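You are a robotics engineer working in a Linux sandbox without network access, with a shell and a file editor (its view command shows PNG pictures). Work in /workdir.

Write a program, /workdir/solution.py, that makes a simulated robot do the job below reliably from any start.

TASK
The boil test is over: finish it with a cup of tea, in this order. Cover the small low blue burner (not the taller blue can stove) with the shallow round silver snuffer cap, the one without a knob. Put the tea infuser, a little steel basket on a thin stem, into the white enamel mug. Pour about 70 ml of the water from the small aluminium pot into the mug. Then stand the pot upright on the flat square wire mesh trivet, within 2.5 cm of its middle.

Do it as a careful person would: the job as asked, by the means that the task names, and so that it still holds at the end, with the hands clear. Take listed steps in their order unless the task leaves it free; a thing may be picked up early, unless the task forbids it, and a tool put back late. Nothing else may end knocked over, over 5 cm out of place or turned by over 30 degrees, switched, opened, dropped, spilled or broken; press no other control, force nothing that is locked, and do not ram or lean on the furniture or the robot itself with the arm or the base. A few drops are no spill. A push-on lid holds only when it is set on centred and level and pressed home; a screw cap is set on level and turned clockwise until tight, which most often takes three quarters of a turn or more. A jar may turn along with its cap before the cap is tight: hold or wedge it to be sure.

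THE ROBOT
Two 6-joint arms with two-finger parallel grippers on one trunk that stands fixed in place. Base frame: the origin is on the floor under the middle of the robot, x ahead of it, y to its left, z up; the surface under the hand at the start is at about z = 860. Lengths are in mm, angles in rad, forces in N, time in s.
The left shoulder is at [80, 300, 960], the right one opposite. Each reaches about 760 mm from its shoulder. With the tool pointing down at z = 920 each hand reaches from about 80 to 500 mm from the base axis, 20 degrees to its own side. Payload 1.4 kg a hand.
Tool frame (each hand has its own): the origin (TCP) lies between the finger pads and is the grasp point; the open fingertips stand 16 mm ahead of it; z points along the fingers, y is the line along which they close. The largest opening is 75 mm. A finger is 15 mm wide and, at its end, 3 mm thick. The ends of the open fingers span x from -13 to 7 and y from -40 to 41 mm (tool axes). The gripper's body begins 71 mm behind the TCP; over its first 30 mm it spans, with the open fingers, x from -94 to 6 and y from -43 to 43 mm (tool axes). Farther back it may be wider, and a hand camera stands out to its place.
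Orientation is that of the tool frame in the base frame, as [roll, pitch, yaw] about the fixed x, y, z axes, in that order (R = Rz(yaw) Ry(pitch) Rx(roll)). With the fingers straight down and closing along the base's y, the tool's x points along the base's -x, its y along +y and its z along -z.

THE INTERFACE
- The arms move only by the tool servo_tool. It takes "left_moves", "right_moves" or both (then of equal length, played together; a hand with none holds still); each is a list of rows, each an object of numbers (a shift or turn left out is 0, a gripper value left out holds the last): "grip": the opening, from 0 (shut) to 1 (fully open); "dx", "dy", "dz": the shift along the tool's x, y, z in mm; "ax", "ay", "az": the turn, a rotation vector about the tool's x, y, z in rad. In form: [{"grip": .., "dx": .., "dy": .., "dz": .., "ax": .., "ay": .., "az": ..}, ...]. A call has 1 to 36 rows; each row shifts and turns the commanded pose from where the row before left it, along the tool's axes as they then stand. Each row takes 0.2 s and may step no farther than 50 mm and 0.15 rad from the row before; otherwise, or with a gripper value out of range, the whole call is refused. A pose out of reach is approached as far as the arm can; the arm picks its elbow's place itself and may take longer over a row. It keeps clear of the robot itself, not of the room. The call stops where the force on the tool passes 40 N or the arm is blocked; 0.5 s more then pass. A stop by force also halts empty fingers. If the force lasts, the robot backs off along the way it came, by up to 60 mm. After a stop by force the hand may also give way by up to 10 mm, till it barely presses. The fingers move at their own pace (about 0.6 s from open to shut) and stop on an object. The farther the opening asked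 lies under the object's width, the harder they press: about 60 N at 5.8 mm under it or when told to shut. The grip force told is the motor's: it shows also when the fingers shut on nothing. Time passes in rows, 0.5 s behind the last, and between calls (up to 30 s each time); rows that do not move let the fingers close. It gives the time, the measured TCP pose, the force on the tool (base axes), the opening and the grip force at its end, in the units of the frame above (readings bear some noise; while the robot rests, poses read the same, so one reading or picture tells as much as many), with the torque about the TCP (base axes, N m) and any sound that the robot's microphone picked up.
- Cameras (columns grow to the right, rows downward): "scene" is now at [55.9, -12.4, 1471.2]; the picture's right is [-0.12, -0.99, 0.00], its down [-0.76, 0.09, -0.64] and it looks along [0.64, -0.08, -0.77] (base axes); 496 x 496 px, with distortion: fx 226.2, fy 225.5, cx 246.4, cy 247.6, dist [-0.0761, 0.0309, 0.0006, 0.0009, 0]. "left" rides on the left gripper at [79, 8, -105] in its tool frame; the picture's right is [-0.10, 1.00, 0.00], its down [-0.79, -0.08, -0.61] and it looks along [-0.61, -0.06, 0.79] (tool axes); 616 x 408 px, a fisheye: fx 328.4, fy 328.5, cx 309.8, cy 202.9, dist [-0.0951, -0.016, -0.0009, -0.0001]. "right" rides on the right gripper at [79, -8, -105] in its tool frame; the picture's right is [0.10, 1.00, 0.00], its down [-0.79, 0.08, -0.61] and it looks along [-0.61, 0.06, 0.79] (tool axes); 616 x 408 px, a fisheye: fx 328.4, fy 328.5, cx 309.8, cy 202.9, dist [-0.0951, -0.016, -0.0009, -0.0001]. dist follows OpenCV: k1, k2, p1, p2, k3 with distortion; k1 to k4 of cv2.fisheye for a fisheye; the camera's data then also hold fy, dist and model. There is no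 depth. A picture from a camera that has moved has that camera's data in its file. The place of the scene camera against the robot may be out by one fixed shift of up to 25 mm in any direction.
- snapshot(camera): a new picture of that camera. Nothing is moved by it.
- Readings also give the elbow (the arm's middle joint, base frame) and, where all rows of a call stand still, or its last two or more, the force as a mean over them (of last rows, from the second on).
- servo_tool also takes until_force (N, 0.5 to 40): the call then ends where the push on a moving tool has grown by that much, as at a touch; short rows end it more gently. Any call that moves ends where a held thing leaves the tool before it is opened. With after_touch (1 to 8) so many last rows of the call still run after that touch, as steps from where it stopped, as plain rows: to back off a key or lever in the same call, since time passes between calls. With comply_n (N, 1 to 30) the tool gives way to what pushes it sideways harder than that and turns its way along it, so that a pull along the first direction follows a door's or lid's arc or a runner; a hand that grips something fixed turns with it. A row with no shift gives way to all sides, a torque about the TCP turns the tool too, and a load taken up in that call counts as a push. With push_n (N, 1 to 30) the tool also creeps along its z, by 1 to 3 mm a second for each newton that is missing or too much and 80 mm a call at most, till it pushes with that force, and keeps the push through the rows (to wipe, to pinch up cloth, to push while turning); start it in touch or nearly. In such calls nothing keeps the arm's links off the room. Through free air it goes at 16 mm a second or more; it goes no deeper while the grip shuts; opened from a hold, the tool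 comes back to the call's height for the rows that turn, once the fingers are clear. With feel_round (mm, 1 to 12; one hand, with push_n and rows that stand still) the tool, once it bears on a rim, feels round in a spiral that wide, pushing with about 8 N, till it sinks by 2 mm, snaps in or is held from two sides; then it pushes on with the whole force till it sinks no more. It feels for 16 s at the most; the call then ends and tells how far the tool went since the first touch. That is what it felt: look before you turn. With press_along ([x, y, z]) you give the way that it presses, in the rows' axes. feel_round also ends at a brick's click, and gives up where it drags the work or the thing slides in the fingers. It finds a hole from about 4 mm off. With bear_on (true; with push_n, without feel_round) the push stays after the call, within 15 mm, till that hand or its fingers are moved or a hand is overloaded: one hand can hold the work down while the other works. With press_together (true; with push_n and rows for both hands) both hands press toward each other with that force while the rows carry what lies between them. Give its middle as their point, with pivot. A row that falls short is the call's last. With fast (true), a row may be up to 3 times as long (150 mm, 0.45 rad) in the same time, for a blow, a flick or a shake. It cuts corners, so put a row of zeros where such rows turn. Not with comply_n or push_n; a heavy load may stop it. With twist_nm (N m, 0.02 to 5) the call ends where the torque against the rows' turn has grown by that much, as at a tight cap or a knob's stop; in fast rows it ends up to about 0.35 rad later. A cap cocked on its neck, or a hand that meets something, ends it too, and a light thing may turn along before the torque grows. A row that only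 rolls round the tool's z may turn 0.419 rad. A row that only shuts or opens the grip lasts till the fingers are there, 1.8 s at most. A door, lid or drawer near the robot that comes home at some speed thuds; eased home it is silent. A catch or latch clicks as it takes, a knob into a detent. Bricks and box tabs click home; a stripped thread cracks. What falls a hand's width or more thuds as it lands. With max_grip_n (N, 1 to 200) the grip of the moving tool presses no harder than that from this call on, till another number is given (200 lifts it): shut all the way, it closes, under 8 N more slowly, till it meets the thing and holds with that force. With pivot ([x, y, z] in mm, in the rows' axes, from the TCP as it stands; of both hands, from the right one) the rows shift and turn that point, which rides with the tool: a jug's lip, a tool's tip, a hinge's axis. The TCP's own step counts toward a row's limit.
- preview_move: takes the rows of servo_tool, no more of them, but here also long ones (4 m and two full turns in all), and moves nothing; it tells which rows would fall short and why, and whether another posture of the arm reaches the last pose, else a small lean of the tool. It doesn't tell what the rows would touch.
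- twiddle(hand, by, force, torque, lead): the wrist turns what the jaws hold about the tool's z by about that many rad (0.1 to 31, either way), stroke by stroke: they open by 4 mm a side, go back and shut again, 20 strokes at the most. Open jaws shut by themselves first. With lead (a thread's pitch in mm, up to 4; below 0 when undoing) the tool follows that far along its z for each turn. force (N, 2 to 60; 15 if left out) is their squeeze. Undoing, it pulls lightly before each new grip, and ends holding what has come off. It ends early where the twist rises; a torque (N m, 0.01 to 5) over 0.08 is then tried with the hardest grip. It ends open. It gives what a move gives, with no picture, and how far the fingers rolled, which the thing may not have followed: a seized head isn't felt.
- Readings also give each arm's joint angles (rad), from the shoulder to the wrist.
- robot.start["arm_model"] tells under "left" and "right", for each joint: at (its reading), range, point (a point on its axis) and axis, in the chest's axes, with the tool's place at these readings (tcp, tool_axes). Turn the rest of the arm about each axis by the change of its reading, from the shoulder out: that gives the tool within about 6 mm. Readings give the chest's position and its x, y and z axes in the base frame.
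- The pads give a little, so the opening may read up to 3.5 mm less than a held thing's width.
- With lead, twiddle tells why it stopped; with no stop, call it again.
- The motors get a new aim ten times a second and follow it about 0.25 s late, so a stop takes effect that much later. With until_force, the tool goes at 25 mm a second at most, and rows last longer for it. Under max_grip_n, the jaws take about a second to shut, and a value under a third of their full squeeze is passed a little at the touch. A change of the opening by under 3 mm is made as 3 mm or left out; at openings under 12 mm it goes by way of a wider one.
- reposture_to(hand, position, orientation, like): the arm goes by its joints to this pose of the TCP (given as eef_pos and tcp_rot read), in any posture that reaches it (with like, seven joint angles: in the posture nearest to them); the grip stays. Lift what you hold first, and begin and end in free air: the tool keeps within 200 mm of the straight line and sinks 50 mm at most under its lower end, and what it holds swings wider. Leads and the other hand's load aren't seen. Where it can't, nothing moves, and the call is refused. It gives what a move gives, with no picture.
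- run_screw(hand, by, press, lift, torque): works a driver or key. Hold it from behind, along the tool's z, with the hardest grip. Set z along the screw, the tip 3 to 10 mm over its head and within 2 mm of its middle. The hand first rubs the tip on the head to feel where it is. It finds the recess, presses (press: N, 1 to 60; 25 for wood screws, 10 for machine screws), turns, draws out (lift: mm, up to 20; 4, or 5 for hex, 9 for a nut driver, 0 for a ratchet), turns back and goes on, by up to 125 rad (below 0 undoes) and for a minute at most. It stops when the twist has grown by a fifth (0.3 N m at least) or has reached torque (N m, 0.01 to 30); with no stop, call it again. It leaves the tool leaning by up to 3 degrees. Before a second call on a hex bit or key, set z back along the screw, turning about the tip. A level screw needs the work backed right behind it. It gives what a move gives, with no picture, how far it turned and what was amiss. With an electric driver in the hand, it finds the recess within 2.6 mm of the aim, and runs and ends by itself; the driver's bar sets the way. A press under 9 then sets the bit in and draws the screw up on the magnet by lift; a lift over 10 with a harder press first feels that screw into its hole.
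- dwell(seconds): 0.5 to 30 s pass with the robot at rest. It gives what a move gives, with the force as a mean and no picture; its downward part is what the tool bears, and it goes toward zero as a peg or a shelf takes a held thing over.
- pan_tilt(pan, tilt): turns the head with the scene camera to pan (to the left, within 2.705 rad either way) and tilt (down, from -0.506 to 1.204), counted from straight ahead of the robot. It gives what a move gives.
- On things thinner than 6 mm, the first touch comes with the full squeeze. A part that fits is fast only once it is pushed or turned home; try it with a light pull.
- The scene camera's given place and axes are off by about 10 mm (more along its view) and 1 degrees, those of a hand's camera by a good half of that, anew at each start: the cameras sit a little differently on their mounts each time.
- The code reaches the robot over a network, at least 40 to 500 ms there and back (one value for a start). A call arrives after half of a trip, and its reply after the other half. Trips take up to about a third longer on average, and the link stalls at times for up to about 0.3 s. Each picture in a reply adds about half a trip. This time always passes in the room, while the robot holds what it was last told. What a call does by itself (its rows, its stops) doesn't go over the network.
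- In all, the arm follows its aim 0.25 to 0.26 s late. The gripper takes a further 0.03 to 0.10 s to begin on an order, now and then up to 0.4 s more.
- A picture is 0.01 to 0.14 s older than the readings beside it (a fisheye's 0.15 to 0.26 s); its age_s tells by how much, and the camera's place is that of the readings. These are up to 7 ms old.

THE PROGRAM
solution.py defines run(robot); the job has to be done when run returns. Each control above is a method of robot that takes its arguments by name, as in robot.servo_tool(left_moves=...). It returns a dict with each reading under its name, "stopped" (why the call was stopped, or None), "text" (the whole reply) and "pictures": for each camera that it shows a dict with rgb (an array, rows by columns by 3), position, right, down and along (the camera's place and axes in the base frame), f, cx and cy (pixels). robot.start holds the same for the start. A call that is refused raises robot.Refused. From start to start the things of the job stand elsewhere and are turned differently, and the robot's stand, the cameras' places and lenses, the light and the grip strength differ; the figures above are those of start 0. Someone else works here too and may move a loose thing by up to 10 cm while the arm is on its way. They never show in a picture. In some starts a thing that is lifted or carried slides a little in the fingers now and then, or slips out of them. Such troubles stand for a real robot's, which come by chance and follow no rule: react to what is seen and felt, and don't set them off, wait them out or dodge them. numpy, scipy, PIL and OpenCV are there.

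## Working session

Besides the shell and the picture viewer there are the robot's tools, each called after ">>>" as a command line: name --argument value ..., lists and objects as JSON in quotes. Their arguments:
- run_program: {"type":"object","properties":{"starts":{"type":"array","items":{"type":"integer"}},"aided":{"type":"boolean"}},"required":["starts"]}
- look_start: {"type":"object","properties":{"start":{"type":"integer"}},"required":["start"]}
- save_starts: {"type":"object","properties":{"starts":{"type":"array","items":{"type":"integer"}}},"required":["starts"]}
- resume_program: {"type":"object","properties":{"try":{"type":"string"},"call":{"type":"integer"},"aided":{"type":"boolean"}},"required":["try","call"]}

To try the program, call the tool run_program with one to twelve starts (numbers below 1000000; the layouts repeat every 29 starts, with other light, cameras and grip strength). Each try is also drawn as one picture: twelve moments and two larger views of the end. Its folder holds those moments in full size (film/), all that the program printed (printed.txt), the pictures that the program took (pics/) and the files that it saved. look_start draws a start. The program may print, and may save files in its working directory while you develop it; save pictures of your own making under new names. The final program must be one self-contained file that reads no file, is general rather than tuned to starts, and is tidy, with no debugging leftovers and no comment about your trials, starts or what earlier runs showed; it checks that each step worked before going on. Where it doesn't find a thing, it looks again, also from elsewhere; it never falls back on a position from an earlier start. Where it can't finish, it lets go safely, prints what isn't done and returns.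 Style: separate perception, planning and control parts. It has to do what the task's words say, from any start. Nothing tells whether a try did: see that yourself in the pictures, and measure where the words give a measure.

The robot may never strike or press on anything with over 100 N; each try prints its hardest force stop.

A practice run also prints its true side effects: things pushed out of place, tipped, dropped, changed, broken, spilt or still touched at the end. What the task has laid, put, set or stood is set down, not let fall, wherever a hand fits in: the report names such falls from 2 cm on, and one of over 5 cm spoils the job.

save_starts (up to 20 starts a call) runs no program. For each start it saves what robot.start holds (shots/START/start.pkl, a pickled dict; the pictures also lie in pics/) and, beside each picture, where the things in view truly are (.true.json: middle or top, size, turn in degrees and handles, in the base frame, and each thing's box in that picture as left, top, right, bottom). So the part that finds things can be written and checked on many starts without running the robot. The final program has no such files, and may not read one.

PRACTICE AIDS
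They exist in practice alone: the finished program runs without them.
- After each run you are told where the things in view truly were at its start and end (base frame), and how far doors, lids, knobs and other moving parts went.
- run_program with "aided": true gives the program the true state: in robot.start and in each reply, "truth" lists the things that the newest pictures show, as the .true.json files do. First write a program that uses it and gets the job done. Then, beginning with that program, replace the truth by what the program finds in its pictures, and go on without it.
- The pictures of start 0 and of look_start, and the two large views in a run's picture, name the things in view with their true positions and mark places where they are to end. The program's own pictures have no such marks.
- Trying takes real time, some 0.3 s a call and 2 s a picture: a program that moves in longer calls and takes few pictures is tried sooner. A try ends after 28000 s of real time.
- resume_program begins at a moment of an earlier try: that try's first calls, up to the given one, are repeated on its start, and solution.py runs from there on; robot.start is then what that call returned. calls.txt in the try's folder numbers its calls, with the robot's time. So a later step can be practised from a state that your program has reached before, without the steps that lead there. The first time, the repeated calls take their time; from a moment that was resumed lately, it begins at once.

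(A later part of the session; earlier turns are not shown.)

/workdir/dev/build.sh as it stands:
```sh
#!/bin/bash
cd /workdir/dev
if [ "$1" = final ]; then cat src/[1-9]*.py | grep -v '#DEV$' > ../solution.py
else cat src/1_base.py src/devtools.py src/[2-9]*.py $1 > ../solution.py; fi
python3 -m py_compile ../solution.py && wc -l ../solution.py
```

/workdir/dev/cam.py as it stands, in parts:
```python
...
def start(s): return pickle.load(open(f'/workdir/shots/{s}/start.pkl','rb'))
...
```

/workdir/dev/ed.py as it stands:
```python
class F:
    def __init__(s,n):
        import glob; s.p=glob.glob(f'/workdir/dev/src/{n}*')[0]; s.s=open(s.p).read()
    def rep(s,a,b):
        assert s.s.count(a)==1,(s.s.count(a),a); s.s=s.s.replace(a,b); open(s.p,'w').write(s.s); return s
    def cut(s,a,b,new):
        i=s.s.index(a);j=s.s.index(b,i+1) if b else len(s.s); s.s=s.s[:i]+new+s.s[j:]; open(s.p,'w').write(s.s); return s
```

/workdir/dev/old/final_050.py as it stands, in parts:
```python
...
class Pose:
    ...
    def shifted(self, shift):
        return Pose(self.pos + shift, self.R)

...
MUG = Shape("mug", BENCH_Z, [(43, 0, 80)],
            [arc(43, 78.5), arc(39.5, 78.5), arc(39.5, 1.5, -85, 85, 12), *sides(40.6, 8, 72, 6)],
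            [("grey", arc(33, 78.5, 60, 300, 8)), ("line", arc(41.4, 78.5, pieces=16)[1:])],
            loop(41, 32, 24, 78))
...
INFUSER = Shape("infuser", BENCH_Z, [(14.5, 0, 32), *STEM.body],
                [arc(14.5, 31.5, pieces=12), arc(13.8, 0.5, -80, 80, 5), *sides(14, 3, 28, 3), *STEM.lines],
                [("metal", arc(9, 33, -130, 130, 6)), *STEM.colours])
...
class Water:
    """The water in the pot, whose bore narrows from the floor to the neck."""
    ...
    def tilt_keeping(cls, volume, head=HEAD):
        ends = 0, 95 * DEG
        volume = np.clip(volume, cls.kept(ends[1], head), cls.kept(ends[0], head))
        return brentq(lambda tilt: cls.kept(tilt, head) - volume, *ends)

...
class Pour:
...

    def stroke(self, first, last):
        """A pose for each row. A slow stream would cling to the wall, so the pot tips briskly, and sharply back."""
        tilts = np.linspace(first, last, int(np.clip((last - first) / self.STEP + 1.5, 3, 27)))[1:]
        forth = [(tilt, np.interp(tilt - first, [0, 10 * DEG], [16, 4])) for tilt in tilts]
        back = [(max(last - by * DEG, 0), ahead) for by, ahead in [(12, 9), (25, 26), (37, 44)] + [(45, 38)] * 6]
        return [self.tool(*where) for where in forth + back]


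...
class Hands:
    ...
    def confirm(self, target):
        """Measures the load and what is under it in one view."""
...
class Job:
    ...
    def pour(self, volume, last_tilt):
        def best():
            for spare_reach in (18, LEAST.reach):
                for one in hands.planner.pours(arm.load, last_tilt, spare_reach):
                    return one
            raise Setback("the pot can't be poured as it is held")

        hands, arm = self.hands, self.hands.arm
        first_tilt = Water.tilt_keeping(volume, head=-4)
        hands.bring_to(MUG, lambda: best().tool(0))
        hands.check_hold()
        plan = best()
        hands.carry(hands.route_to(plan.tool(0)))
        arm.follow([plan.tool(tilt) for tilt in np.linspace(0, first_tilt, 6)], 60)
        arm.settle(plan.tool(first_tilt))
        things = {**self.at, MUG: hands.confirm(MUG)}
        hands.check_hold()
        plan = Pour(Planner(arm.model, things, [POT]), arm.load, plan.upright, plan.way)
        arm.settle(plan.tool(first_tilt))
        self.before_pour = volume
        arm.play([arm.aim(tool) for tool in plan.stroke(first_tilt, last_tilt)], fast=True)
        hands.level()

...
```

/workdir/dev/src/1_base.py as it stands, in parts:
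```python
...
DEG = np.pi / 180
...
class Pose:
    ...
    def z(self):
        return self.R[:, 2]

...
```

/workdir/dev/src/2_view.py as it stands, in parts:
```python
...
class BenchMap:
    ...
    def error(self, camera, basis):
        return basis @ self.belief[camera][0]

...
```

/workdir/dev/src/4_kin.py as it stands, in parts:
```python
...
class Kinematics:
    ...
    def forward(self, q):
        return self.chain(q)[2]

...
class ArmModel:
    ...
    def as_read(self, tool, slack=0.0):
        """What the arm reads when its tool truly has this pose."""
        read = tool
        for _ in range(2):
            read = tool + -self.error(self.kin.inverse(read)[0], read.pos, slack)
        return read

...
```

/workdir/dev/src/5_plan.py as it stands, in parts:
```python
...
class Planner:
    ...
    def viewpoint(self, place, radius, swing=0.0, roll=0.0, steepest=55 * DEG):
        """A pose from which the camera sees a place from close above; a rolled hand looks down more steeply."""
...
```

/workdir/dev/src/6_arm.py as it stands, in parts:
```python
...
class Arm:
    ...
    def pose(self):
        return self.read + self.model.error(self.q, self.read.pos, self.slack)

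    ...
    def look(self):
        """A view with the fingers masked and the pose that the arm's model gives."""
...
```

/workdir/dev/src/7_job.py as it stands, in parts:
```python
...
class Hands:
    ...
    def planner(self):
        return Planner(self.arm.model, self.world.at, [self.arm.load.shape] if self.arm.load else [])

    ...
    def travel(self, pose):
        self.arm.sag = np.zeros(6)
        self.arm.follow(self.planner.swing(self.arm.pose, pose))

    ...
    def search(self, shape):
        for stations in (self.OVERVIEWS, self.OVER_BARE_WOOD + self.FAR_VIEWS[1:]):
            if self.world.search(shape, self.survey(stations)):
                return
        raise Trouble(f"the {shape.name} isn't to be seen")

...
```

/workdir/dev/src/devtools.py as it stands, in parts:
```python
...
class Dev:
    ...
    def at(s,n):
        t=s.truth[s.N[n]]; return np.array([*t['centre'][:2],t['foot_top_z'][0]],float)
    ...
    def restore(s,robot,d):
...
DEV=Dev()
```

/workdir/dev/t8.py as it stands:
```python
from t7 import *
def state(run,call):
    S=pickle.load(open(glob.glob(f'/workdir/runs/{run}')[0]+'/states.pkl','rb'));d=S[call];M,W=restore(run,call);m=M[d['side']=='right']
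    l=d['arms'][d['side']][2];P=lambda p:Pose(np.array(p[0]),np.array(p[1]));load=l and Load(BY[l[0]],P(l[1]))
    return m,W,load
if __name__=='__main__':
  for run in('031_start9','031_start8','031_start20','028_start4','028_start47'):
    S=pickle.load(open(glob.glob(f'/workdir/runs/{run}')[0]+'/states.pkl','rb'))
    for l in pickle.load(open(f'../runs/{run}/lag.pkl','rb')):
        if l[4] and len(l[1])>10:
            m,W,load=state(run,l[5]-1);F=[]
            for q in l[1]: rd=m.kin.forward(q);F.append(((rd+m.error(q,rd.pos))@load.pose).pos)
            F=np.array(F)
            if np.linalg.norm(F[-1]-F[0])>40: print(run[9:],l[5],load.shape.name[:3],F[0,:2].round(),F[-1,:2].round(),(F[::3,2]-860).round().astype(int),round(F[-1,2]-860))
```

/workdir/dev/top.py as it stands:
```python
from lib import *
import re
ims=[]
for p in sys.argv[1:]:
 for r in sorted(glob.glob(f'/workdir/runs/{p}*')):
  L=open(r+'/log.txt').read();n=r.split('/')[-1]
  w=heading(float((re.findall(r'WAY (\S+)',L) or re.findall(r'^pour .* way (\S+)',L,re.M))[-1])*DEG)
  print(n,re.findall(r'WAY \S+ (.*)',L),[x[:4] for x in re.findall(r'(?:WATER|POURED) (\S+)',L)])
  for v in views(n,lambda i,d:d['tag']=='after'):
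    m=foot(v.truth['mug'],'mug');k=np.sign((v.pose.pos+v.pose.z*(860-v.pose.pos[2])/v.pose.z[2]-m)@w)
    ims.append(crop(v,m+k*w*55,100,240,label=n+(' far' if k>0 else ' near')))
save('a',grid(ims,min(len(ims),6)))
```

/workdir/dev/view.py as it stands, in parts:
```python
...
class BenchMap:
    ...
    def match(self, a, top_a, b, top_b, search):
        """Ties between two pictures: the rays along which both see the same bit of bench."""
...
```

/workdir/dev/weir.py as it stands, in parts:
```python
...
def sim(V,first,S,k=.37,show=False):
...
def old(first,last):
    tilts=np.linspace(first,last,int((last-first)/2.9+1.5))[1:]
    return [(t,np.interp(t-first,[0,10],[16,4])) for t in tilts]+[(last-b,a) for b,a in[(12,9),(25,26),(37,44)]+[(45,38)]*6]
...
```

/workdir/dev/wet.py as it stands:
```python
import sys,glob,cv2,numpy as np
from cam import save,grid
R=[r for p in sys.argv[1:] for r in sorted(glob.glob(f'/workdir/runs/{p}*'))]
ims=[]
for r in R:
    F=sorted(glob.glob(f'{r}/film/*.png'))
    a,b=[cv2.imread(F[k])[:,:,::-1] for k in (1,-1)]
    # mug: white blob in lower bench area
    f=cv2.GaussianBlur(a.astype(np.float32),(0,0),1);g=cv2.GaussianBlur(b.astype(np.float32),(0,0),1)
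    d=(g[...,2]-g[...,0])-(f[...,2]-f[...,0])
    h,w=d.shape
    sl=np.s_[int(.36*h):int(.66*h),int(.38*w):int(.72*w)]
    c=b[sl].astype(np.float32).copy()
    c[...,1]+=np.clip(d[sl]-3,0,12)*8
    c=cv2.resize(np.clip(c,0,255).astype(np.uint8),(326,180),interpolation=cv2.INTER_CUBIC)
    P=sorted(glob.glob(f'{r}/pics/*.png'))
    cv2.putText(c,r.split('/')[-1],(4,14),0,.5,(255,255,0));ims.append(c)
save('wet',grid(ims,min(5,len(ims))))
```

View /workdir/view/a.png

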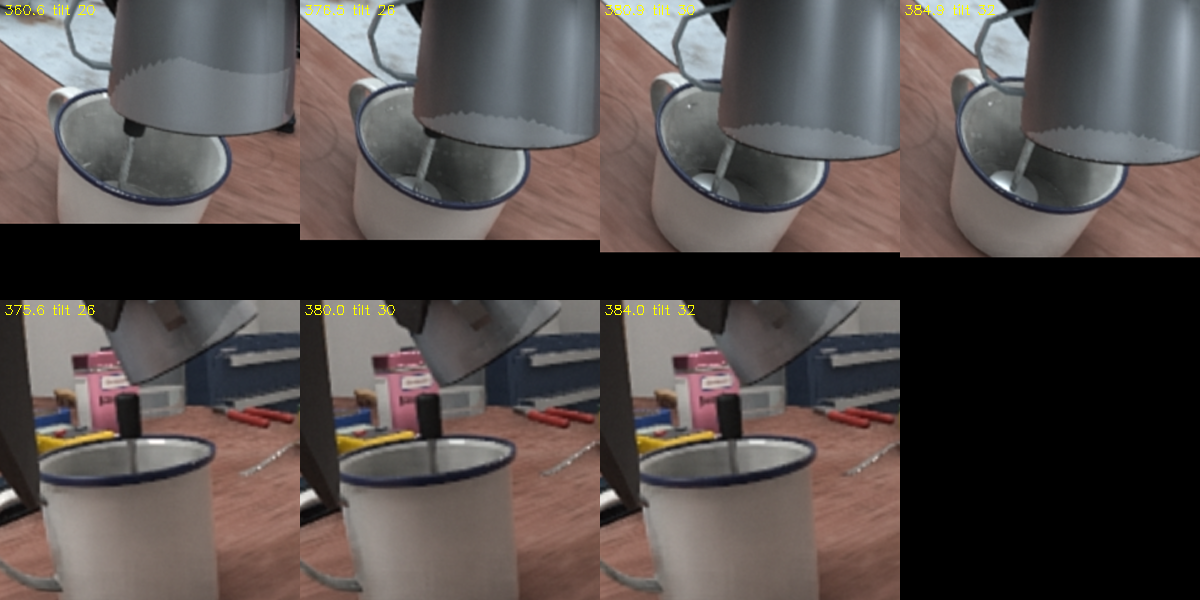

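```bash
cd /workdir/dev; cat > w13.py <<'E'
from lib import *
import re
class R: start=pickle.load(open(sorted(glob.glob('/workdir/shots/*/start.pkl'))[0],'rb'))
for r in sorted(glob.glob('../runs/04[4-8]*')+glob.glob('../runs/057*')):
    try: L=open(r+'/log.txt').read();m=re.findall(r'^pour c(\d+) (\S+) (\S+)',L,re.M)[-1];c0=int(m[0]);ST=pickle.load(open(r+'/states.pkl','rb'));S=ST[c0]
    except Exception: continue
    J=DEV.restore(R,S);a=J.hands.arm;o=[]
    for side,Q,q,t,l,c,lag,pos in pickle.load(open(r+'/lag.pkl','rb')):
        if c0<c<c0+14:
            if len(Q)>21 and o and o[-1]>28: break
            f=a.kin.forward(q);p=(f+a.model.error(q,f.pos))@a.load.pose;o.append(round(np.arccos(p.z[2])/DEG))
    print(r[8:],m[1],o,'sag',a.sag[:3].round(),(a.sag[3:]/DEG).round())
E
python3 w13.py; python3 wet.py 044 046 047 048
```

```text
044_start17 36.4 [1, 36, 36, 36, 36, 36, 36] sag [ 3. -1.  9.] [ 0. -2.  0.]
044_start25 36.3 [0, 35, 36, 36, 36, 36, 36, 36] sag [6. 0. 5.] [ 0. -1.  0.]
044_start7 33.7 [0, 33, 33, 34, 34, 34] sag [ 4. -2.  7.] [ 1. -2. -1.]
044_start8 34.5 [0, 34, 34, 35, 35, 34, 35] sag [5. 3. 9.] [ 0. -2.  0.]
046_start41 35.0 [0, 34, 34, 34, 34, 35, 35] sag [6. 0. 3.] [ 0. -1.  0.]
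046_start42 35.5 [0, 34, 35, 35, 35, 35] sag [ 4. -2.  5.] [ 0. -1.  0.]
046_start43 38.8 [0, 38, 38, 38, 39, 39, 39, 39] sag [4. 1. 8.] [ 1. -2. -0.]
046_start44 37.1 [1, 36, 36, 37, 37, 37, 37] sag [6. 0. 8.] [ 1. -1. -0.]
047_start48 34.8 [9, 42, 42, 39, 38, 37, 36, 36, 36] sag [-20.  -3.   0.] [-0. 11. -0.]
047_start49 36.4 [1, 36, 36, 36, 36, 37, 37, 37] sag [6. 1. 6.] [ 0. -1.  0.]
047_start50 35.6 [15, 45, 45, 42, 40, 38, 37, 37, 37, 37, 37] sag [-20.  -1.   0.] [-1. 14.  0.]
047_start52 33.7 [1, 33, 33, 33, 34, 34, 31, 31, 30] sag [ 4. -0.  6.] [ 1. -1. -1.]
048_start54 36.7 [0, 36, 36, 37, 37, 37, 37] sag [ 4. -2.  6.] [ 0. -1. -1.]
048_start55 35.4 [1, 35, 35, 35, 35, 35, 35] sag [ 4. -1.  4.] [ 0. -1.  0.]
048_start56 37.2 [1, 36, 36, 37, 37, 37, 37, 37, 38, 38] sag [ 5.  2. 10.] [ 1. -2.  0.]
048_start76 35.6 [0, 35, 35, 35, 35] sag [5. 0. 6.] [ 0. -1.  0.]
057_start73 35.1 [0, 35, 35, 35, 35, 35, 35, 36, 35] sag [5. 2. 9.] [ 0. -2.  0.]
057_start79 35.9 [7, 44, 44, 41, 39, 38, 37, 37, 37] sag [-20.  -1.   0.] [-1. 13.  1.]
```

```bash
cd /workdir/dev; sed -n 72,95p src/6_arm.py | grep -v "#DEV"; sed -n 1523,1528p old/final_050.py; sed -n 814,826p old/final_050.py; grep -n "settle(" src/[1-9]*.py | cut -c1-140; python3 - <<'E'
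from ed import F
F(5).rep('''        """A pose for each row. A slow stream would cling to the wall, so the pot tips briskly, and sharply back."""
        tilts = np.linspace(first, last, int(np.clip((last - first) / self.STEP + 1.5, 3, 27)))[1:]
        forth = [(tilt, np.interp(tilt - first, [0, 10 * DEG], [16, 4])) for tilt in tilts]
''','''        """A pose for each row. A slow stream would cling to the wall, so it is begun and cut off sharply."""
        tilts = np.linspace(flowing, last, int(np.clip((last - flowing) / self.STEP + 1.5, 2, 26)))[1:]
        forth = [((first + flowing) / 2, 15), (flowing, 9), *((tilt, 4) for tilt in tilts)]
''')
F(5).rep("def stroke(self, first, last):","def stroke(self, first, flowing, last):")
F(7).rep("        first_tilt = Water.tilt_keeping(volume, head=-4)\n","        first_tilt, flowing_tilt = (Water.tilt_keeping(volume, head) for head in (-8, 8))\n")
F(7).rep("plan.stroke(first_tilt, last_tilt)","plan.stroke(first_tilt, flowing_tilt, last_tilt)")
F(7).rep("""        things = {**self.at, MUG: hands.confirm(MUG)}
""","""        mug = hands.confirm(MUG)
        things = {**self.at, MUG: mug, INFUSER: self.at[INFUSER].shifted(mug.pos - self.at[MUG].pos)}
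""")
E
cat > w7.py <<'E'
from weir import *
BACK=lambda last:[(last-b,a) for b,a in[(12,9),(25,26),(37,44)]+[(45,38)]*6]
for V,w in[(85,70),(89,70),(93,70),(97,70),(102,70),(115,70),(36,12),(45,20),(60,38)]:
    tk=lambda v,h:Water.tilt_keeping(v,h)/DEG
    f,g,l=tk(V,-8),tk(V,8),tk(V-w,6.5)
    S=[((f+g)/2,15),(g,9)]+[(t,4) for t in np.linspace(g,l,int(np.clip((l-g)/2.9+1.5,2,26)))[1:]]+BACK(l)
    print(V,w,np.round([f,g,l]),round(sim(V,tk(V,-4),old(tk(V,-4),l),.35),1),round(sim(V,f,S,.35),1))
E
python3 w7.py
```

```text
    def settle(self, pose, within=2.0, tries=9, speed=50.0):
        """Eases to a true pose and works off the joints' sag there; gives the distance that is left.

        Each move ends with a fading jiggle, which keeps the joints from sticking.
        """
        unsagged, step = self.model.as_read(pose, self.slack), np.zeros(6)
        for tried in range(tries):
            if tried:
                overshot = (self.correction(pose) * step)[:3].sum() < 0
                step = self.correction(pose) * (0.5 if overshot else 0.8)
                self.sag = np.clip(self.sag + step, *self.SAG_RANGE)
            goal = unsagged + self.sag
            self.play([*self.command.steps_to(goal, self.ROW_TIME * speed), *map(goal.shifted, self.JIGGLE)])
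            if np.linalg.norm(self.correction(pose) * self.MM_WORTH) < within:
                break
        return np.linalg.norm(pose.pos - self.pose.pos)

    def arrive(self, pose, **options):
        if self.settle(pose, **options) > 7:
            raise Setback(f"something is in the way of the {self.side} hand")

    def grip(self, gap, force=None):
    def carry(self, route):
        self.arm.follow(route, 85)
        self.check_grip()

    # ---- looking

    def join(self, inner, outer):
        """From now on the inner thing goes wherever the outer one is seen."""
        self.joined[inner] = outer

    def loose(self):
        return [shape for shape in self.at if shape not in self.joined]

    def move(self, shape, pose):
        for inner, outer in self.joined.items():
            if outer is shape:
                self.at[inner] = self.at[inner].shifted((pose.pos - self.at[shape].pos) * [1, 1, 0])
        self.at[shape] = pose

src/6_arm.py:72:    def settle(self, pose, within=2.0, tries=9, speed=50.0):
src/6_arm.py:92:        if self.settle(pose, **options) > 7:
src/7_job.py:209:        self.arm.settle(self.planner.drawn_in(tool.shifted(15 * UP)) or tool, within=4)
src/7_job.py:231:                self.arm.settle(leg[-1], within=3)
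src/7_job.py:257:        arm.settle(tool.shifted(-UP), tries=4, speed=25)
src/7_job.py:295:                arm.settle(tool, tries=3)
src/7_job.py:435:        arm.settle(plan.tool(first_tilt))
src/7_job.py:439:        arm.settle(plan.tool(first_tilt))
85 70 [34. 54. 85.] 70.5 70.8
89 70 [32. 53. 83.] 70.3 69.9
93 70 [31. 52. 80.] 69.5 69.8
97 70 [29. 50. 77.] 69.3 68.8
102 70 [27. 49. 75.] 68.4 68.8
115 70 [21. 45. 68.] 67.7 67.5
36 12 [51. 75. 79.] 13.5 12.7
45 20 [47. 70. 79.] 20.5 19.7
60 38 [42. 64. 81.] 38.2 38.0
```

```bash
cd /workdir/dev; python3 - <<'E'
import glob,re,numpy as np
n=0
for f in sorted(glob.glob('../runs/0[345]*/log.txt')):
    for m in re.finditer(r'settle .*?\[(.*?)\] (\S+) sag (\S+)',open(f).read()):
        x=np.array(m[1].split(),float);n+=1
        if np.linalg.norm(x)>7: print(f[8:-8],x,m[3],end='; ')
print(n)
from ed import F
F(6).rep('''        unsagged, step = self.model.as_read(pose, self.slack), np.zeros(6)
''','''        unsagged, sag_before, step = self.model.as_read(pose, self.slack), self.sag, np.zeros(6)
''')
F(6).rep('''        return np.linalg.norm(pose.pos - self.pose.pos)
''','''        rests_on_something = self.pose.pos[2] - pose.pos[2] > 7
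        if rests_on_something:
            self.sag = sag_before
        return np.linalg.norm(pose.pos - self.pose.pos)
''')
F(7).rep('''DEV.tag = "after"; hands.travel(hands.planner.viewpoint(self.at[MUG].pos - DEV.way * 50, 90) or hands.arm.pose); hands.arm.look()  #DEV''','''DEV.tag = "after"; [(hands.travel(hands.planner.viewpoint(self.at[MUG].pos + k * DEV.way * 70, 110) or hands.arm.pose), hands.arm.look()) for k in (-1, 1)]  #DEV''')
E
./build.sh
```

```text
031_start1 [ -1.9   0.2 -13.6] -20.0; 031_start1 [ -5.5   0.2 -26.1] -20.0; 031_start20 [-6.  -0.7 -7.7] -20.0; 034_start20 [-6.1 -0.9 -6.7] -16.0; 037_start22 [-2.9  1.9 -6.6] -9.7; 037_start24 [-1.6  1.1 -8.2] -16.0; 037_start24 [-1.9  2.7 -7.1] -13.2; 044_start25 [ -5.8  -4.4 -17.7] -16.0; 044_start7 [-4.5 -1.1 -6. ] -13.3; 047_start48 [ 0.  -0.4 -8.1] -16.0; 047_start48 [ -0.6   0.5 -18.2] -16.0; 047_start50 [ -3.1  -0.3 -26.1] -16.0; 057_start79 [ -0.5  -0.  -22.2] -16.0; 057_start79 [ -1.   -0.2 -21.1] -16.0; 1521
2045 ../solution.py
```

>>> run_program --starts '[79,50,82,66]' --aided true

```text
start 79: the program ran to its end; ended at 462 s after 235 calls; force stops 0; side effects: none; picture: runs/064_start79/film.png
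truly, at the start (base frame, mm): silver snuffer cap middle [608.0, 112.0, 871.0], turned -24.0 degrees; small blue burner middle [647.0, 26.0, 873.0], turned 22.0 degrees; steel tea infuser middle [441.0, 216.0, 912.0], turned 26.0 degrees; enamel mug middle [480.0, -254.0, 900.0], turned 77.0 degrees; aluminium pot middle [713.0, -103.0, 891.0], turned 1.0 degrees; mesh trivet top top [495.0, -20.0, 862.0], turned -90.0 degrees; lighter trigger middle [617.0, 440.0, 881.0], slid to -0.0 (shut 0.0, open 3.0); green long lighter middle [619.0, 413.0, 870.0], turned -86.0 degrees; square mesh trivet middle [495.0, -20.0, 861.0], turned -90.0 degrees; stopwatch start button middle [717.0, 442.0, 878.0], slid to -0.0 (shut 0.0, open 2.0); aluminium pot lid middle [745.0, 355.0, 870.0], turned -90.0 degrees; stopwatch reset button middle [722.0, 465.0, 878.0], slid to -0.0 (shut 0.0, open 2.0); scale power button middle [669.0, -232.0, 876.0], slid to -0.0 (shut 0.0, open 2.0); grey stopwatch middle [735.0, 450.0, 868.0], turned -102.0 degrees; scale tare button middle [693.0, -315.0, 876.0], slid to -0.0 (shut 0.0, open 2.0); small measuring cup middle [795.0, 255.0, 880.0], turned -70.0 degrees
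truly, at the end (base frame, mm): silver snuffer cap middle [647.0, 26.0, 879.0], turned -30.0 degrees; small blue burner middle [647.0, 26.0, 873.0], turned 22.0 degrees; steel tea infuser middle [466.0, -268.0, 916.0], turned -23.0 degrees; enamel mug middle [480.0, -254.0, 900.0], turned 77.0 degrees; aluminium pot middle [492.0, -16.0, 891.0], turned 36.0 degrees; mesh trivet top top [495.0, -20.0, 862.0], turned -90.0 degrees; lighter trigger middle [617.0, 440.0, 881.0], slid to -0.0 (shut 0.0, open 3.0); green long lighter middle [619.0, 413.0, 870.0], turned -86.0 degrees; teaspoon middle [605.0, -550.0, 867.0], turned -87.0 degrees
truly, parts that move: lighter trigger slides from 0 (shut) to 3 (open) mm: -0 at the start, -0 to -0 on the way, -0 at the end; stopwatch start button slides from 0 (shut) to 2 (open) mm: -0 at the start, -0 to -0 on the way, -0 at the end; stopwatch reset button slides from 0 (shut) to 2 (open) mm: -0 at the start, -0 to -0 on the way, -0 at the end; scale power button slides from 0 (shut) to 2 (open) mm: -0 at the start, -0 to -0 on the way, -0 at the end; scale tare button slides from 0 (shut) to 2 (open) mm: -0 at the start, -0 to -0 on the way, -0 at the end

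start 50: the program ran to its end; ended at 568 s after 240 calls; force stops 0; side effects: none; picture: runs/064_start50/film.png
truly, at the start (base frame, mm): silver snuffer cap middle [608.0, 112.0, 871.0], turned -24.0 degrees; small blue burner middle [647.0, 26.0, 873.0], turned 22.0 degrees; steel tea infuser middle [441.0, 216.0, 912.0], turned 26.0 degrees; enamel mug middle [480.0, -254.0, 900.0], turned 77.0 degrees; aluminium pot middle [713.0, -103.0, 891.0], turned 1.0 degrees; mesh trivet top top [495.0, -20.0, 862.0], turned -90.0 degrees; lighter trigger middle [617.0, 440.0, 881.0], slid to -0.0 (shut 0.0, open 3.0); green long lighter middle [619.0, 413.0, 870.0], turned -86.0 degrees; square mesh trivet middle [495.0, -20.0, 861.0], turned -90.0 degrees; stopwatch start button middle [717.0, 442.0, 878.0], slid to -0.0 (shut 0.0, open 2.0); aluminium pot lid middle [745.0, 355.0, 870.0], turned -90.0 degrees; stopwatch reset button middle [722.0, 465.0, 878.0], slid to -0.0 (shut 0.0, open 2.0); scale power button middle [669.0, -232.0, 876.0], slid to -0.0 (shut 0.0, open 2.0); grey stopwatch middle [735.0, 450.0, 868.0], turned -102.0 degrees; scale tare button middle [693.0, -315.0, 876.0], slid to -0.0 (shut 0.0, open 2.0); small measuring cup middle [795.0, 255.0, 880.0], turned -70.0 degrees
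truly, at the end (base frame, mm): silver snuffer cap middle [644.0, 27.0, 879.0], turned -35.0 degrees; small blue burner middle [647.0, 26.0, 873.0], turned 22.0 degrees; steel tea infuser middle [469.0, -269.0, 916.0], turned -26.0 degrees; enamel mug middle [480.0, -254.0, 900.0], turned 77.0 degrees; aluminium pot middle [494.0, -16.0, 891.0], turned 34.0 degrees; mesh trivet top top [495.0, -20.0, 862.0], turned -90.0 degrees; lighter trigger middle [617.0, 440.0, 881.0], slid to -0.0 (shut 0.0, open 3.0); green long lighter middle [619.0, 413.0, 870.0], turned -86.0 degrees; teaspoon middle [605.0, -550.0, 867.0], turned -87.0 degrees
truly, parts that move: lighter trigger slides from 0 (shut) to 3 (open) mm: -0 at the start, -0 to -0 on the way, -0 at the end; stopwatch start button slides from 0 (shut) to 2 (open) mm: -0 at the start, -0 to -0 on the way, -0 at the end; stopwatch reset button slides from 0 (shut) to 2 (open) mm: -0 at the start, -0 to -0 on the way, -0 at the end; scale power button slides from 0 (shut) to 2 (open) mm: -0 at the start, -0 to -0 on the way, -0 at the end; scale tare button slides from 0 (shut) to 2 (open) mm: -0 at the start, -0 to -0 on the way, -0 at the end

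start 82: the program ran to its end; ended at 467 s after 229 calls; force stops 0; side effects: none; picture: runs/064_start82/film.png
truly, at the start (base frame, mm): silver snuffer cap middle [699.0, 121.0, 871.0], turned -157.0 degrees; small blue burner middle [654.0, 29.0, 873.0], turned 78.0 degrees; steel tea infuser middle [533.0, 168.0, 912.0], turned 92.0 degrees; enamel mug middle [464.0, -106.0, 900.0], turned 0.0 degrees; aluminium pot middle [632.0, -93.0, 891.0], turned 151.0 degrees; mesh trivet top top [495.0, -20.0, 862.0], turned -90.0 degrees; green long lighter middle [619.0, 413.0, 870.0], turned -86.0 degrees; scale power button middle [669.0, -232.0, 876.0], slid to -0.0 (shut 0.0, open 2.0); scale tare button middle [693.0, -315.0, 876.0], slid to -0.0 (shut 0.0, open 2.0); square mesh trivet middle [495.0, -20.0, 861.0], turned -90.0 degrees; teaspoon middle [605.0, -550.0, 867.0], turned -87.0 degrees; black digital scale middle [736.0, -257.0, 869.0], turned -74.0 degrees; stopwatch start button middle [717.0, 442.0, 878.0], slid to -0.0 (shut 0.0, open 2.0); aluminium pot lid middle [745.0, 355.0, 870.0], turned -90.0 degrees; white bottle cap middle [740.0, -395.0, 867.0], turned -90.0 degrees; stopwatch reset button middle [722.0, 465.0, 878.0], slid to -0.0 (shut 0.0, open 2.0)
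truly, at the end (base frame, mm): silver snuffer cap middle [651.0, 31.0, 879.0], turned -146.0 degrees; small blue burner middle [654.0, 29.0, 873.0], turned 78.0 degrees; steel tea infuser middle [432.0, -92.0, 916.0], turned 61.0 degrees; enamel mug middle [464.0, -106.0, 900.0], turned 0.0 degrees; aluminium pot middle [492.0, -20.0, 891.0], turned 114.0 degrees; mesh trivet top top [495.0, -20.0, 862.0], turned -90.0 degrees; lighter trigger middle [617.0, 440.0, 881.0], slid to -0.0 (shut 0.0, open 3.0); green long lighter middle [619.0, 413.0, 870.0], turned -86.0 degrees; teaspoon middle [605.0, -550.0, 867.0], turned -87.0 degrees
truly, parts that move: scale power button slides from 0 (shut) to 2 (open) mm: -0 at the start, -0 to -0 on the way, -0 at the end; scale tare button slides from 0 (shut) to 2 (open) mm: -0 at the start, -0 to -0 on the way, -0 at the end; stopwatch start button slides from 0 (shut) to 2 (open) mm: -0 at the start, -0 to -0 on the way, -0 at the end; stopwatch reset button slides from 0 (shut) to 2 (open) mm: -0 at the start, -0 to -0 on the way, -0 at the end; lighter trigger slides from 0 (shut) to 3 (open) mm: -0 at the start, -0 to -0 on the way, -0 at the end

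start 66: the program ran to its end; ended at 702 s after 305 calls; force stops 0; side effects: none; picture: runs/064_start66/film.png
truly, at the start (base frame, mm): silver snuffer cap middle [644.0, 91.0, 871.0], turned 91.0 degrees; small blue burner middle [610.0, -7.0, 873.0], turned 22.0 degrees; steel tea infuser middle [493.0, 218.0, 912.0], turned 159.0 degrees; enamel mug middle [423.0, -235.0, 900.0], turned -154.0 degrees; aluminium pot middle [757.0, -93.0, 891.0], turned 20.0 degrees; mesh trivet top top [495.0, -20.0, 862.0], turned -90.0 degrees; scale power button middle [669.0, -232.0, 876.0], slid to -0.0 (shut 0.0, open 2.0); scale tare button middle [693.0, -315.0, 876.0], slid to -0.0 (shut 0.0, open 2.0); black digital scale middle [736.0, -257.0, 869.0], turned -74.0 degrees; white bottle cap middle [740.0, -395.0, 867.0], turned -90.0 degrees; green long lighter middle [619.0, 413.0, 870.0], turned -86.0 degrees; square mesh trivet middle [495.0, -20.0, 861.0], turned -90.0 degrees; teaspoon middle [605.0, -550.0, 867.0], turned -87.0 degrees; aluminium heat sheet middle [694.0, -20.0, 861.0], turned -90.0 degrees; stopwatch start button middle [717.0, 442.0, 878.0], slid to -0.0 (shut 0.0, open 2.0); aluminium pot lid middle [745.0, 355.0, 870.0], turned -90.0 degrees
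truly, at the end (base frame, mm): silver snuffer cap middle [609.0, -7.0, 879.0], turned 81.0 degrees; small blue burner middle [610.0, -7.0, 873.0], turned 22.0 degrees; steel tea infuser middle [425.0, -230.0, 916.0], turned 114.0 degrees; enamel mug middle [423.0, -235.0, 900.0], turned -154.0 degrees; aluminium pot middle [492.0, -17.0, 891.0], turned 45.0 degrees; mesh trivet top top [495.0, -20.0, 862.0], turned -90.0 degrees; green long lighter middle [619.0, 413.0, 870.0], turned -86.0 degrees; teaspoon middle [605.0, -550.0, 867.0], turned -87.0 degrees; scale tare button middle [693.0, -315.0, 876.0], slid to -0.0 (shut 0.0, open 2.0)
truly, parts that move: scale power button slides from 0 (shut) to 2 (open) mm: -0 at the start, -0 to -0 on the way, -0 at the end; scale tare button slides from 0 (shut) to 2 (open) mm: -0 at the start, -0 to -0 on the way, -0 at the end; stopwatch start button slides from 0 (shut) to 2 (open) mm: -0 at the start, -0 to -0 on the way, -0 at the end; lighter trigger slides from 0 (shut) to 3 (open) mm: -0 at the start, -0 to -0 on the way, -0 at the end; stopwatch reset button slides from 0 (shut) to 2 (open) mm: -0 at the start, -0 to -0 on the way, -0 at the end
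```

```bash
cd /workdir/dev; python3 sm.py 064 | grep -v "^  cap\|^  inf\|^##"; python3 top.py 064 && echo ok
```

```text
  w3 [95. 94. 94.] pot c149 right l56 s-20 (24,24,20) r.52 pour c184 30.3 79.3 way 59 hand 4 cost 35 c.54 w3 [24. 22. 25.] END tri 0.62 [0 0] [2.23 0.12 2.] POURED 70 USE 630 MB 66 s cpu 568 s 240 calls
  w3 [99. 99. 97.] shift pot [700. -120. 860.] pot c146 right l70 s0 (13,14,49) r.60 STOP 158 right [754.3 -96.5 946.6] t: 372.8 SETBACK 158 the right arm stopped: stopped in row 4 (right hand): the held thing left the tool; the commanded  w3 [99. 99. 97.] shift pot [700. -120. 860.] pot c182 right l70 s0 (13,14,49) r.52 pot c218 right l56 s-10 (24,24,12) r.53 pour c247 28.5 76.5 way 76 hand 21 cost 32 c.62 w5 [31. 34. 24.] END tri 0.67 [0 0] [1.24 -0.61 2.] POURED 67 USE 660 MB 84 s cpu 702 s 305 calls
  w3 [92. 91. 90.] pot c149 right l56 s-15 (24,24,24) r.61 pour c181 31.5 81.3 way 59 hand 4 cost 32 c.63 w3 [20. 23. 19.] END tri 0.72 [1 0] [1.27 0.42 2.] POURED 71 USE 616 MB 64 s cpu 462 s 235 calls
  w3 [93. 89. 93.] pot c148 left l62 s-10 (13,24,30) r.63 pour c176 30.6 79.8 way 29 hand -26 cost 8 c.62[0,1,7] w4 [23. 15. 22.] END tri 0.69 [0 1] [1.63 1.56 2.] POURED 70 USE 612 MB 69 s cpu 467 s 229 calls
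064_start50 [] ['70.0']
064_start66 [] ['67.1']
064_start79 [] ['71.2']
064_start82 [] ['70.9']
ok
```

View /workdir/view/a.png

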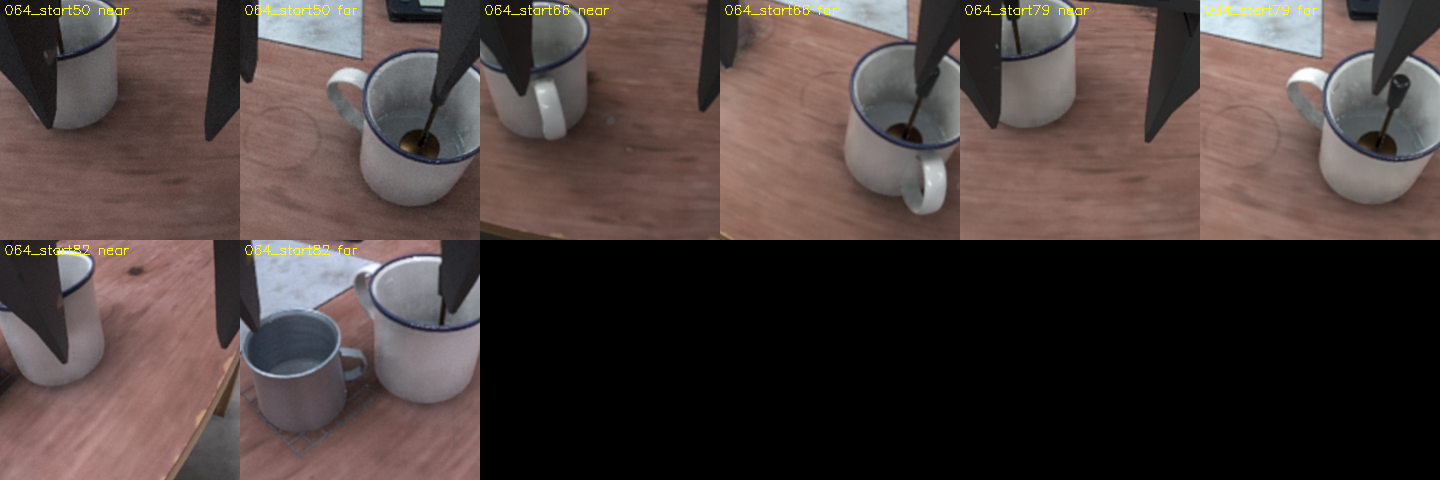

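```bash
cd /workdir/dev; python3 - <<'E'
import glob,re,numpy as np
for f in sorted(glob.glob('../runs/03[4-9]*/log.txt')+glob.glob('../runs/04*/log.txt')+glob.glob('../runs/064*/log.txt')):
    L=open(f).read().split('\n')
    for i,l in enumerate(L):
        m=re.search(r'settle .*?\[(.*?)\] (\S+) sag (\S+)',l)
        if m and np.linalg.norm(np.array(m[1].split(),float))>7:
            key=lambda ls:next((x.strip()[:22] for x in ls if re.match(r'\s*(pick|pour|down|shut|SETBACK|confirm|route)',x)),'')
            print(f[8:-8],m[1],'| after',key(L[i::-1]),'| before',key(L[i:]))
E
cat tplan2.py | head -40
```

```text
034_start20 -6.1 -0.9 -6.7 | after shut 10.2 [-0.99 -0.14 | before down [6.05 0.95 5.69] 
037_start22 -2.9  1.9 -6.6 | after route 15 28 | before down [ 2.87 -1.91  5.6
037_start24 -1.6  1.1 -8.2 | after confirm 0.87 [-0.07 -1 | before down [ 1.57 -1.06  7.2
037_start24 -1.9  2.7 -7.1 | after route 20 33 | before down [ 1.91 -2.7   6.0
044_start25  -5.8  -4.4 -17.7 | after SETBACK 198 the right  | before pick pot c229 right le
044_start7 -4.5 -1.1 -6.  | after route 21 36 | before down [4.46 1.08 5.03] 
047_start48  0.  -0.4 -8.1 | after confirm 0.85 [ 0.07 -0 | before down [-0.01  0.44  7.0
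047_start48  -0.6   0.5 -18.2 | after route 19 39 | before pour c192 34.8 77.9 wa
047_start50  -3.1  -0.3 -26.1 | after route 29 48 | before pour c177 35.6 79.3 wa
064_start82 -1.5  3.4 -6.6 | after route 21 34 | before down [ 1.48 -3.44  5.5
from t8 import *
def scale(W):
    g=lattice(np.arange(-85,86,12),np.arange(-60,61,12),[0])@turn(UP*16*DEG).T
    return W[TRIVET].pos+[241,-237,0]+g
def plan(M,W,S,goals,mov,im,first=None):
    o=[]
    for left in(2,1,0):
        try: taken,(p,t),foot=plan_taking([Planner(m,W) for m in M],S,goals,[*mov,S] if left else [])
        except Trouble: return o+['NONE']
        load=Load(taken,t.inverse()@W[taken]);o.append((f'shift {taken.name[:3]} {foot[:2].astype(int)} ' if foot is not None else '')+desc((p,t)))
        st=p.drawn_in(t.shifted(15*UP)) or t
        def draw(r):
            if r is None: o.append('NOROUTE');return
            for q in r:
                f=q.apply(load.pose.pos);h=np.clip((f[2]-888)/60,0,1);cv2.circle(im,px(f),2,(int(255*h),int(160*(1-h)),0),-1)
        if foot is None and first: e=first(p,load);draw(p.route(st,e,load));st=e
        g=goals if foot is None else goals_at(foot)
        e=next(filter(None,(p.first_with_route(st,g(p,load,mg),load) for mg in EASY+TIGHT+[LEAST])),None)
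        draw(e and p.route(st,e,load))
        if foot is None: return o
        W[taken]=Pose(foot,W[taken].R)
px=lambda f:(int((330-f[1])*.42),int((860-f[0])*.42))
if __name__=='__main__':
  ims=[]
  for s in map(int,sys.argv[2:]):
    M=models(s);W=things(s);out=[];t0=time.time();M[0].bench.clutter=scale(W)
    if s==1: M[0].bench.belief=restore('034_start1',185)[0][0].bench.belief;W[POT]=W[POT].shifted([3,-2,0])
    im=np.full((235,310,3),255,np.uint8);cv2.putText(im,str(s),(4,14),0,.5,(0,0,0))
    for S,p in W.items(): cv2.circle(im,px(p.pos),int(S.radius*.42),(0,0,255),1)
    for c in M[0].bench.clutter: cv2.circle(im,px(c),1,(0,0,0),-1)
    out+=plan(M,W,CAP,goals_at(W[BURNER].pos+8*UP),[INFUSER],im);W[CAP]=W[BURNER].shifted(8*UP);t1=time.time()
    out+=plan(M,W,INFUSER,goals_at(W[MUG].pos+[-14,0,4]),[],im);W[INFUSER]=W[MUG].shifted([-14,0,4]);t2=time.time()
    J=Job.__new__(Job);J.at=W
    out+=plan(M,W,POT,J.can_serve(80*DEG),[],im,lambda p,l:next(x for sp in(18,8) for x in p.pours(l,80*DEG,sp)).tool(0));out=[o for o in out[-2:] if "shift pot" in o]+[out[-1],str(DEV.pour_cost)]
    print(s,' | '.join(out).replace(', ',','),np.diff([t0,t1,t2,time.time()]).round().astype(int));ims.append(im)
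  save(sys.argv[1],grid(ims,5))
```

```bash
cd /workdir/dev; (timeout 550 python3 tplan2.py p1 $(seq 0 14) > /tmp/p1.txt 2>&1 &  timeout 550 python3 tplan2.py p2 $(seq 15 28) > /tmp/p2.txt 2>&1; wait); cat /tmp/p1.txt /tmp/p2.txt | cut -c1-110; ./build.sh final; cp ../solution.py old/final_065.py; diff old/final_050.py ../solution.py | grep "^>" ; awk 'length>120' ../solution.py | wc -l; grep -c DEV ../solution.py
```

```text
0 r l46 s-15 (24,24,4) | 11 [4 0 0]
1 shift pot [700 -80] r l62 s6 (6,14,30) | r l58 s0 (24,24,20) | 9 [ 6  0 17]
2 r l54 s0 (24,24,8) | 14 [0 2 0]
3 r l62 s20 (24,24,47) | 7 [0 0 1]
4 shift pot [ 660 -100] r l64 s0 (24,24,43) | r l56 s40 (24,24,22) | 16 [0 0 3]
5 r l48 s0 (24,24,2) | 10 [0 0 0]
6 r l46 s15 (24,24,13) | 10 [2 0 0]
7 r l62 s25 (24,24,38) | 7 [0 0 1]
8 shift pot [ 700 -120] r l68 s0 (24,14,47) | r l56 s-15 (24,24,14) | 10 [0 1 3]
9 shift pot [ 700 -120] r l70 s0 (13,9,49) | r l60 s-30 (24,24,35) | 7 [0 0 8]
10 r l46 s0 (24,24,0) | 11 [1 2 0]
11 shift pot [680  20] l l68 s0 (13,24,47) | l l64 s-35 (13,14,43) | 33 [1 0 5]
12 r l54 s0 (24,24,8) | 10 [2 0 0]
13 r l46 s0 (24,24,0) | 12 [2 0 0]
14 r l50 s0 (24,24,4) | 14 [1 0 0]
15 r l52 s-5 (24,24,7) | 8 [0 0 0]
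16 r l60 s0 (24,24,30) | 8 [1 0 1]
17 shift pot [680 -40] r l60 s-6 (13,24,25) | r l56 s0 (24,24,10) | 8 [0 0 5]
18 r l54 s0 (24,24,8) | 10 [4 0 0]
19 r l60 s0 (24,24,22) | 16 [1 0 1]
20 r l64 s-30 (13,14,53) | 10 [2 0 2]
21 r l62 s-25 (24,24,46) | 10 [0 0 1]
22 l l64 s-5 (13,24,41) | 20 [0 0 2]
23 r l46 s-5 (24,24,17) | 10 [1 0 1]
24 l l62 s-15 (24,24,36) | 31 [1 0 1]
25 r l58 s0 (24,24,20) | 10 [1 2 1]
26 r l46 s0 (24,24,0) | 12 [5 0 0]
27 r l52 s10 (24,24,33) | 8 [0 0 1]
28 r l64 s25 (13,24,53) | 10 [0 0 1]
1938 ../solution.py
>     """Balls in the thing's own axes that cover its wall, its underside and its handle."""
>     wall = [(radius - 2, height) for radius, low, high in shape.body
>             for height in np.linspace(low + 2, high - 2, int((high - low) / 8) + 1)]
>     underside = [(radius, 2) for radius in np.arange(4, shape.radius - 6, 9)]
>     rings = [[*(heading(angle) * radius + UP * height), 2]
>              for radius, height in wall + underside
>              for angle in np.linspace(0, 2 * np.pi, int((radius + 2) * 0.8), endpoint=False)]
>     return np.array(rings + [[radius, 0, height, 5] for radius, height in shape.handle])
>     def stroke(self, first, flowing, last):
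>         """A pose for each row. A slow stream would cling to the wall, so it is begun and cut off sharply."""
>         tilts = np.linspace(flowing, last, int(np.clip((last - flowing) / self.STEP + 1.5, 2, 26)))[1:]
>         forth = [((first + flowing) / 2, 15), (flowing, 9), *((tilt, 4) for tilt in tilts)]
>         unsagged, sag_before, step = self.model.as_read(pose, self.slack), self.sag, np.zeros(6)
>         rests_on_something = self.pose.pos[2] - pose.pos[2] > 7
>         if rests_on_something:
>             self.sag = sag_before
>         first_tilt, flowing_tilt = (Water.tilt_keeping(volume, head) for head in (-8, 8))
>         mug = hands.confirm(MUG)
>         things = {**self.at, MUG: mug, INFUSER: self.at[INFUSER].shifted(mug.pos - self.at[MUG].pos)}
>         arm.play([arm.aim(tool) for tool in plan.stroke(first_tilt, flowing_tilt, last_tilt)], fast=True)
0
0
```

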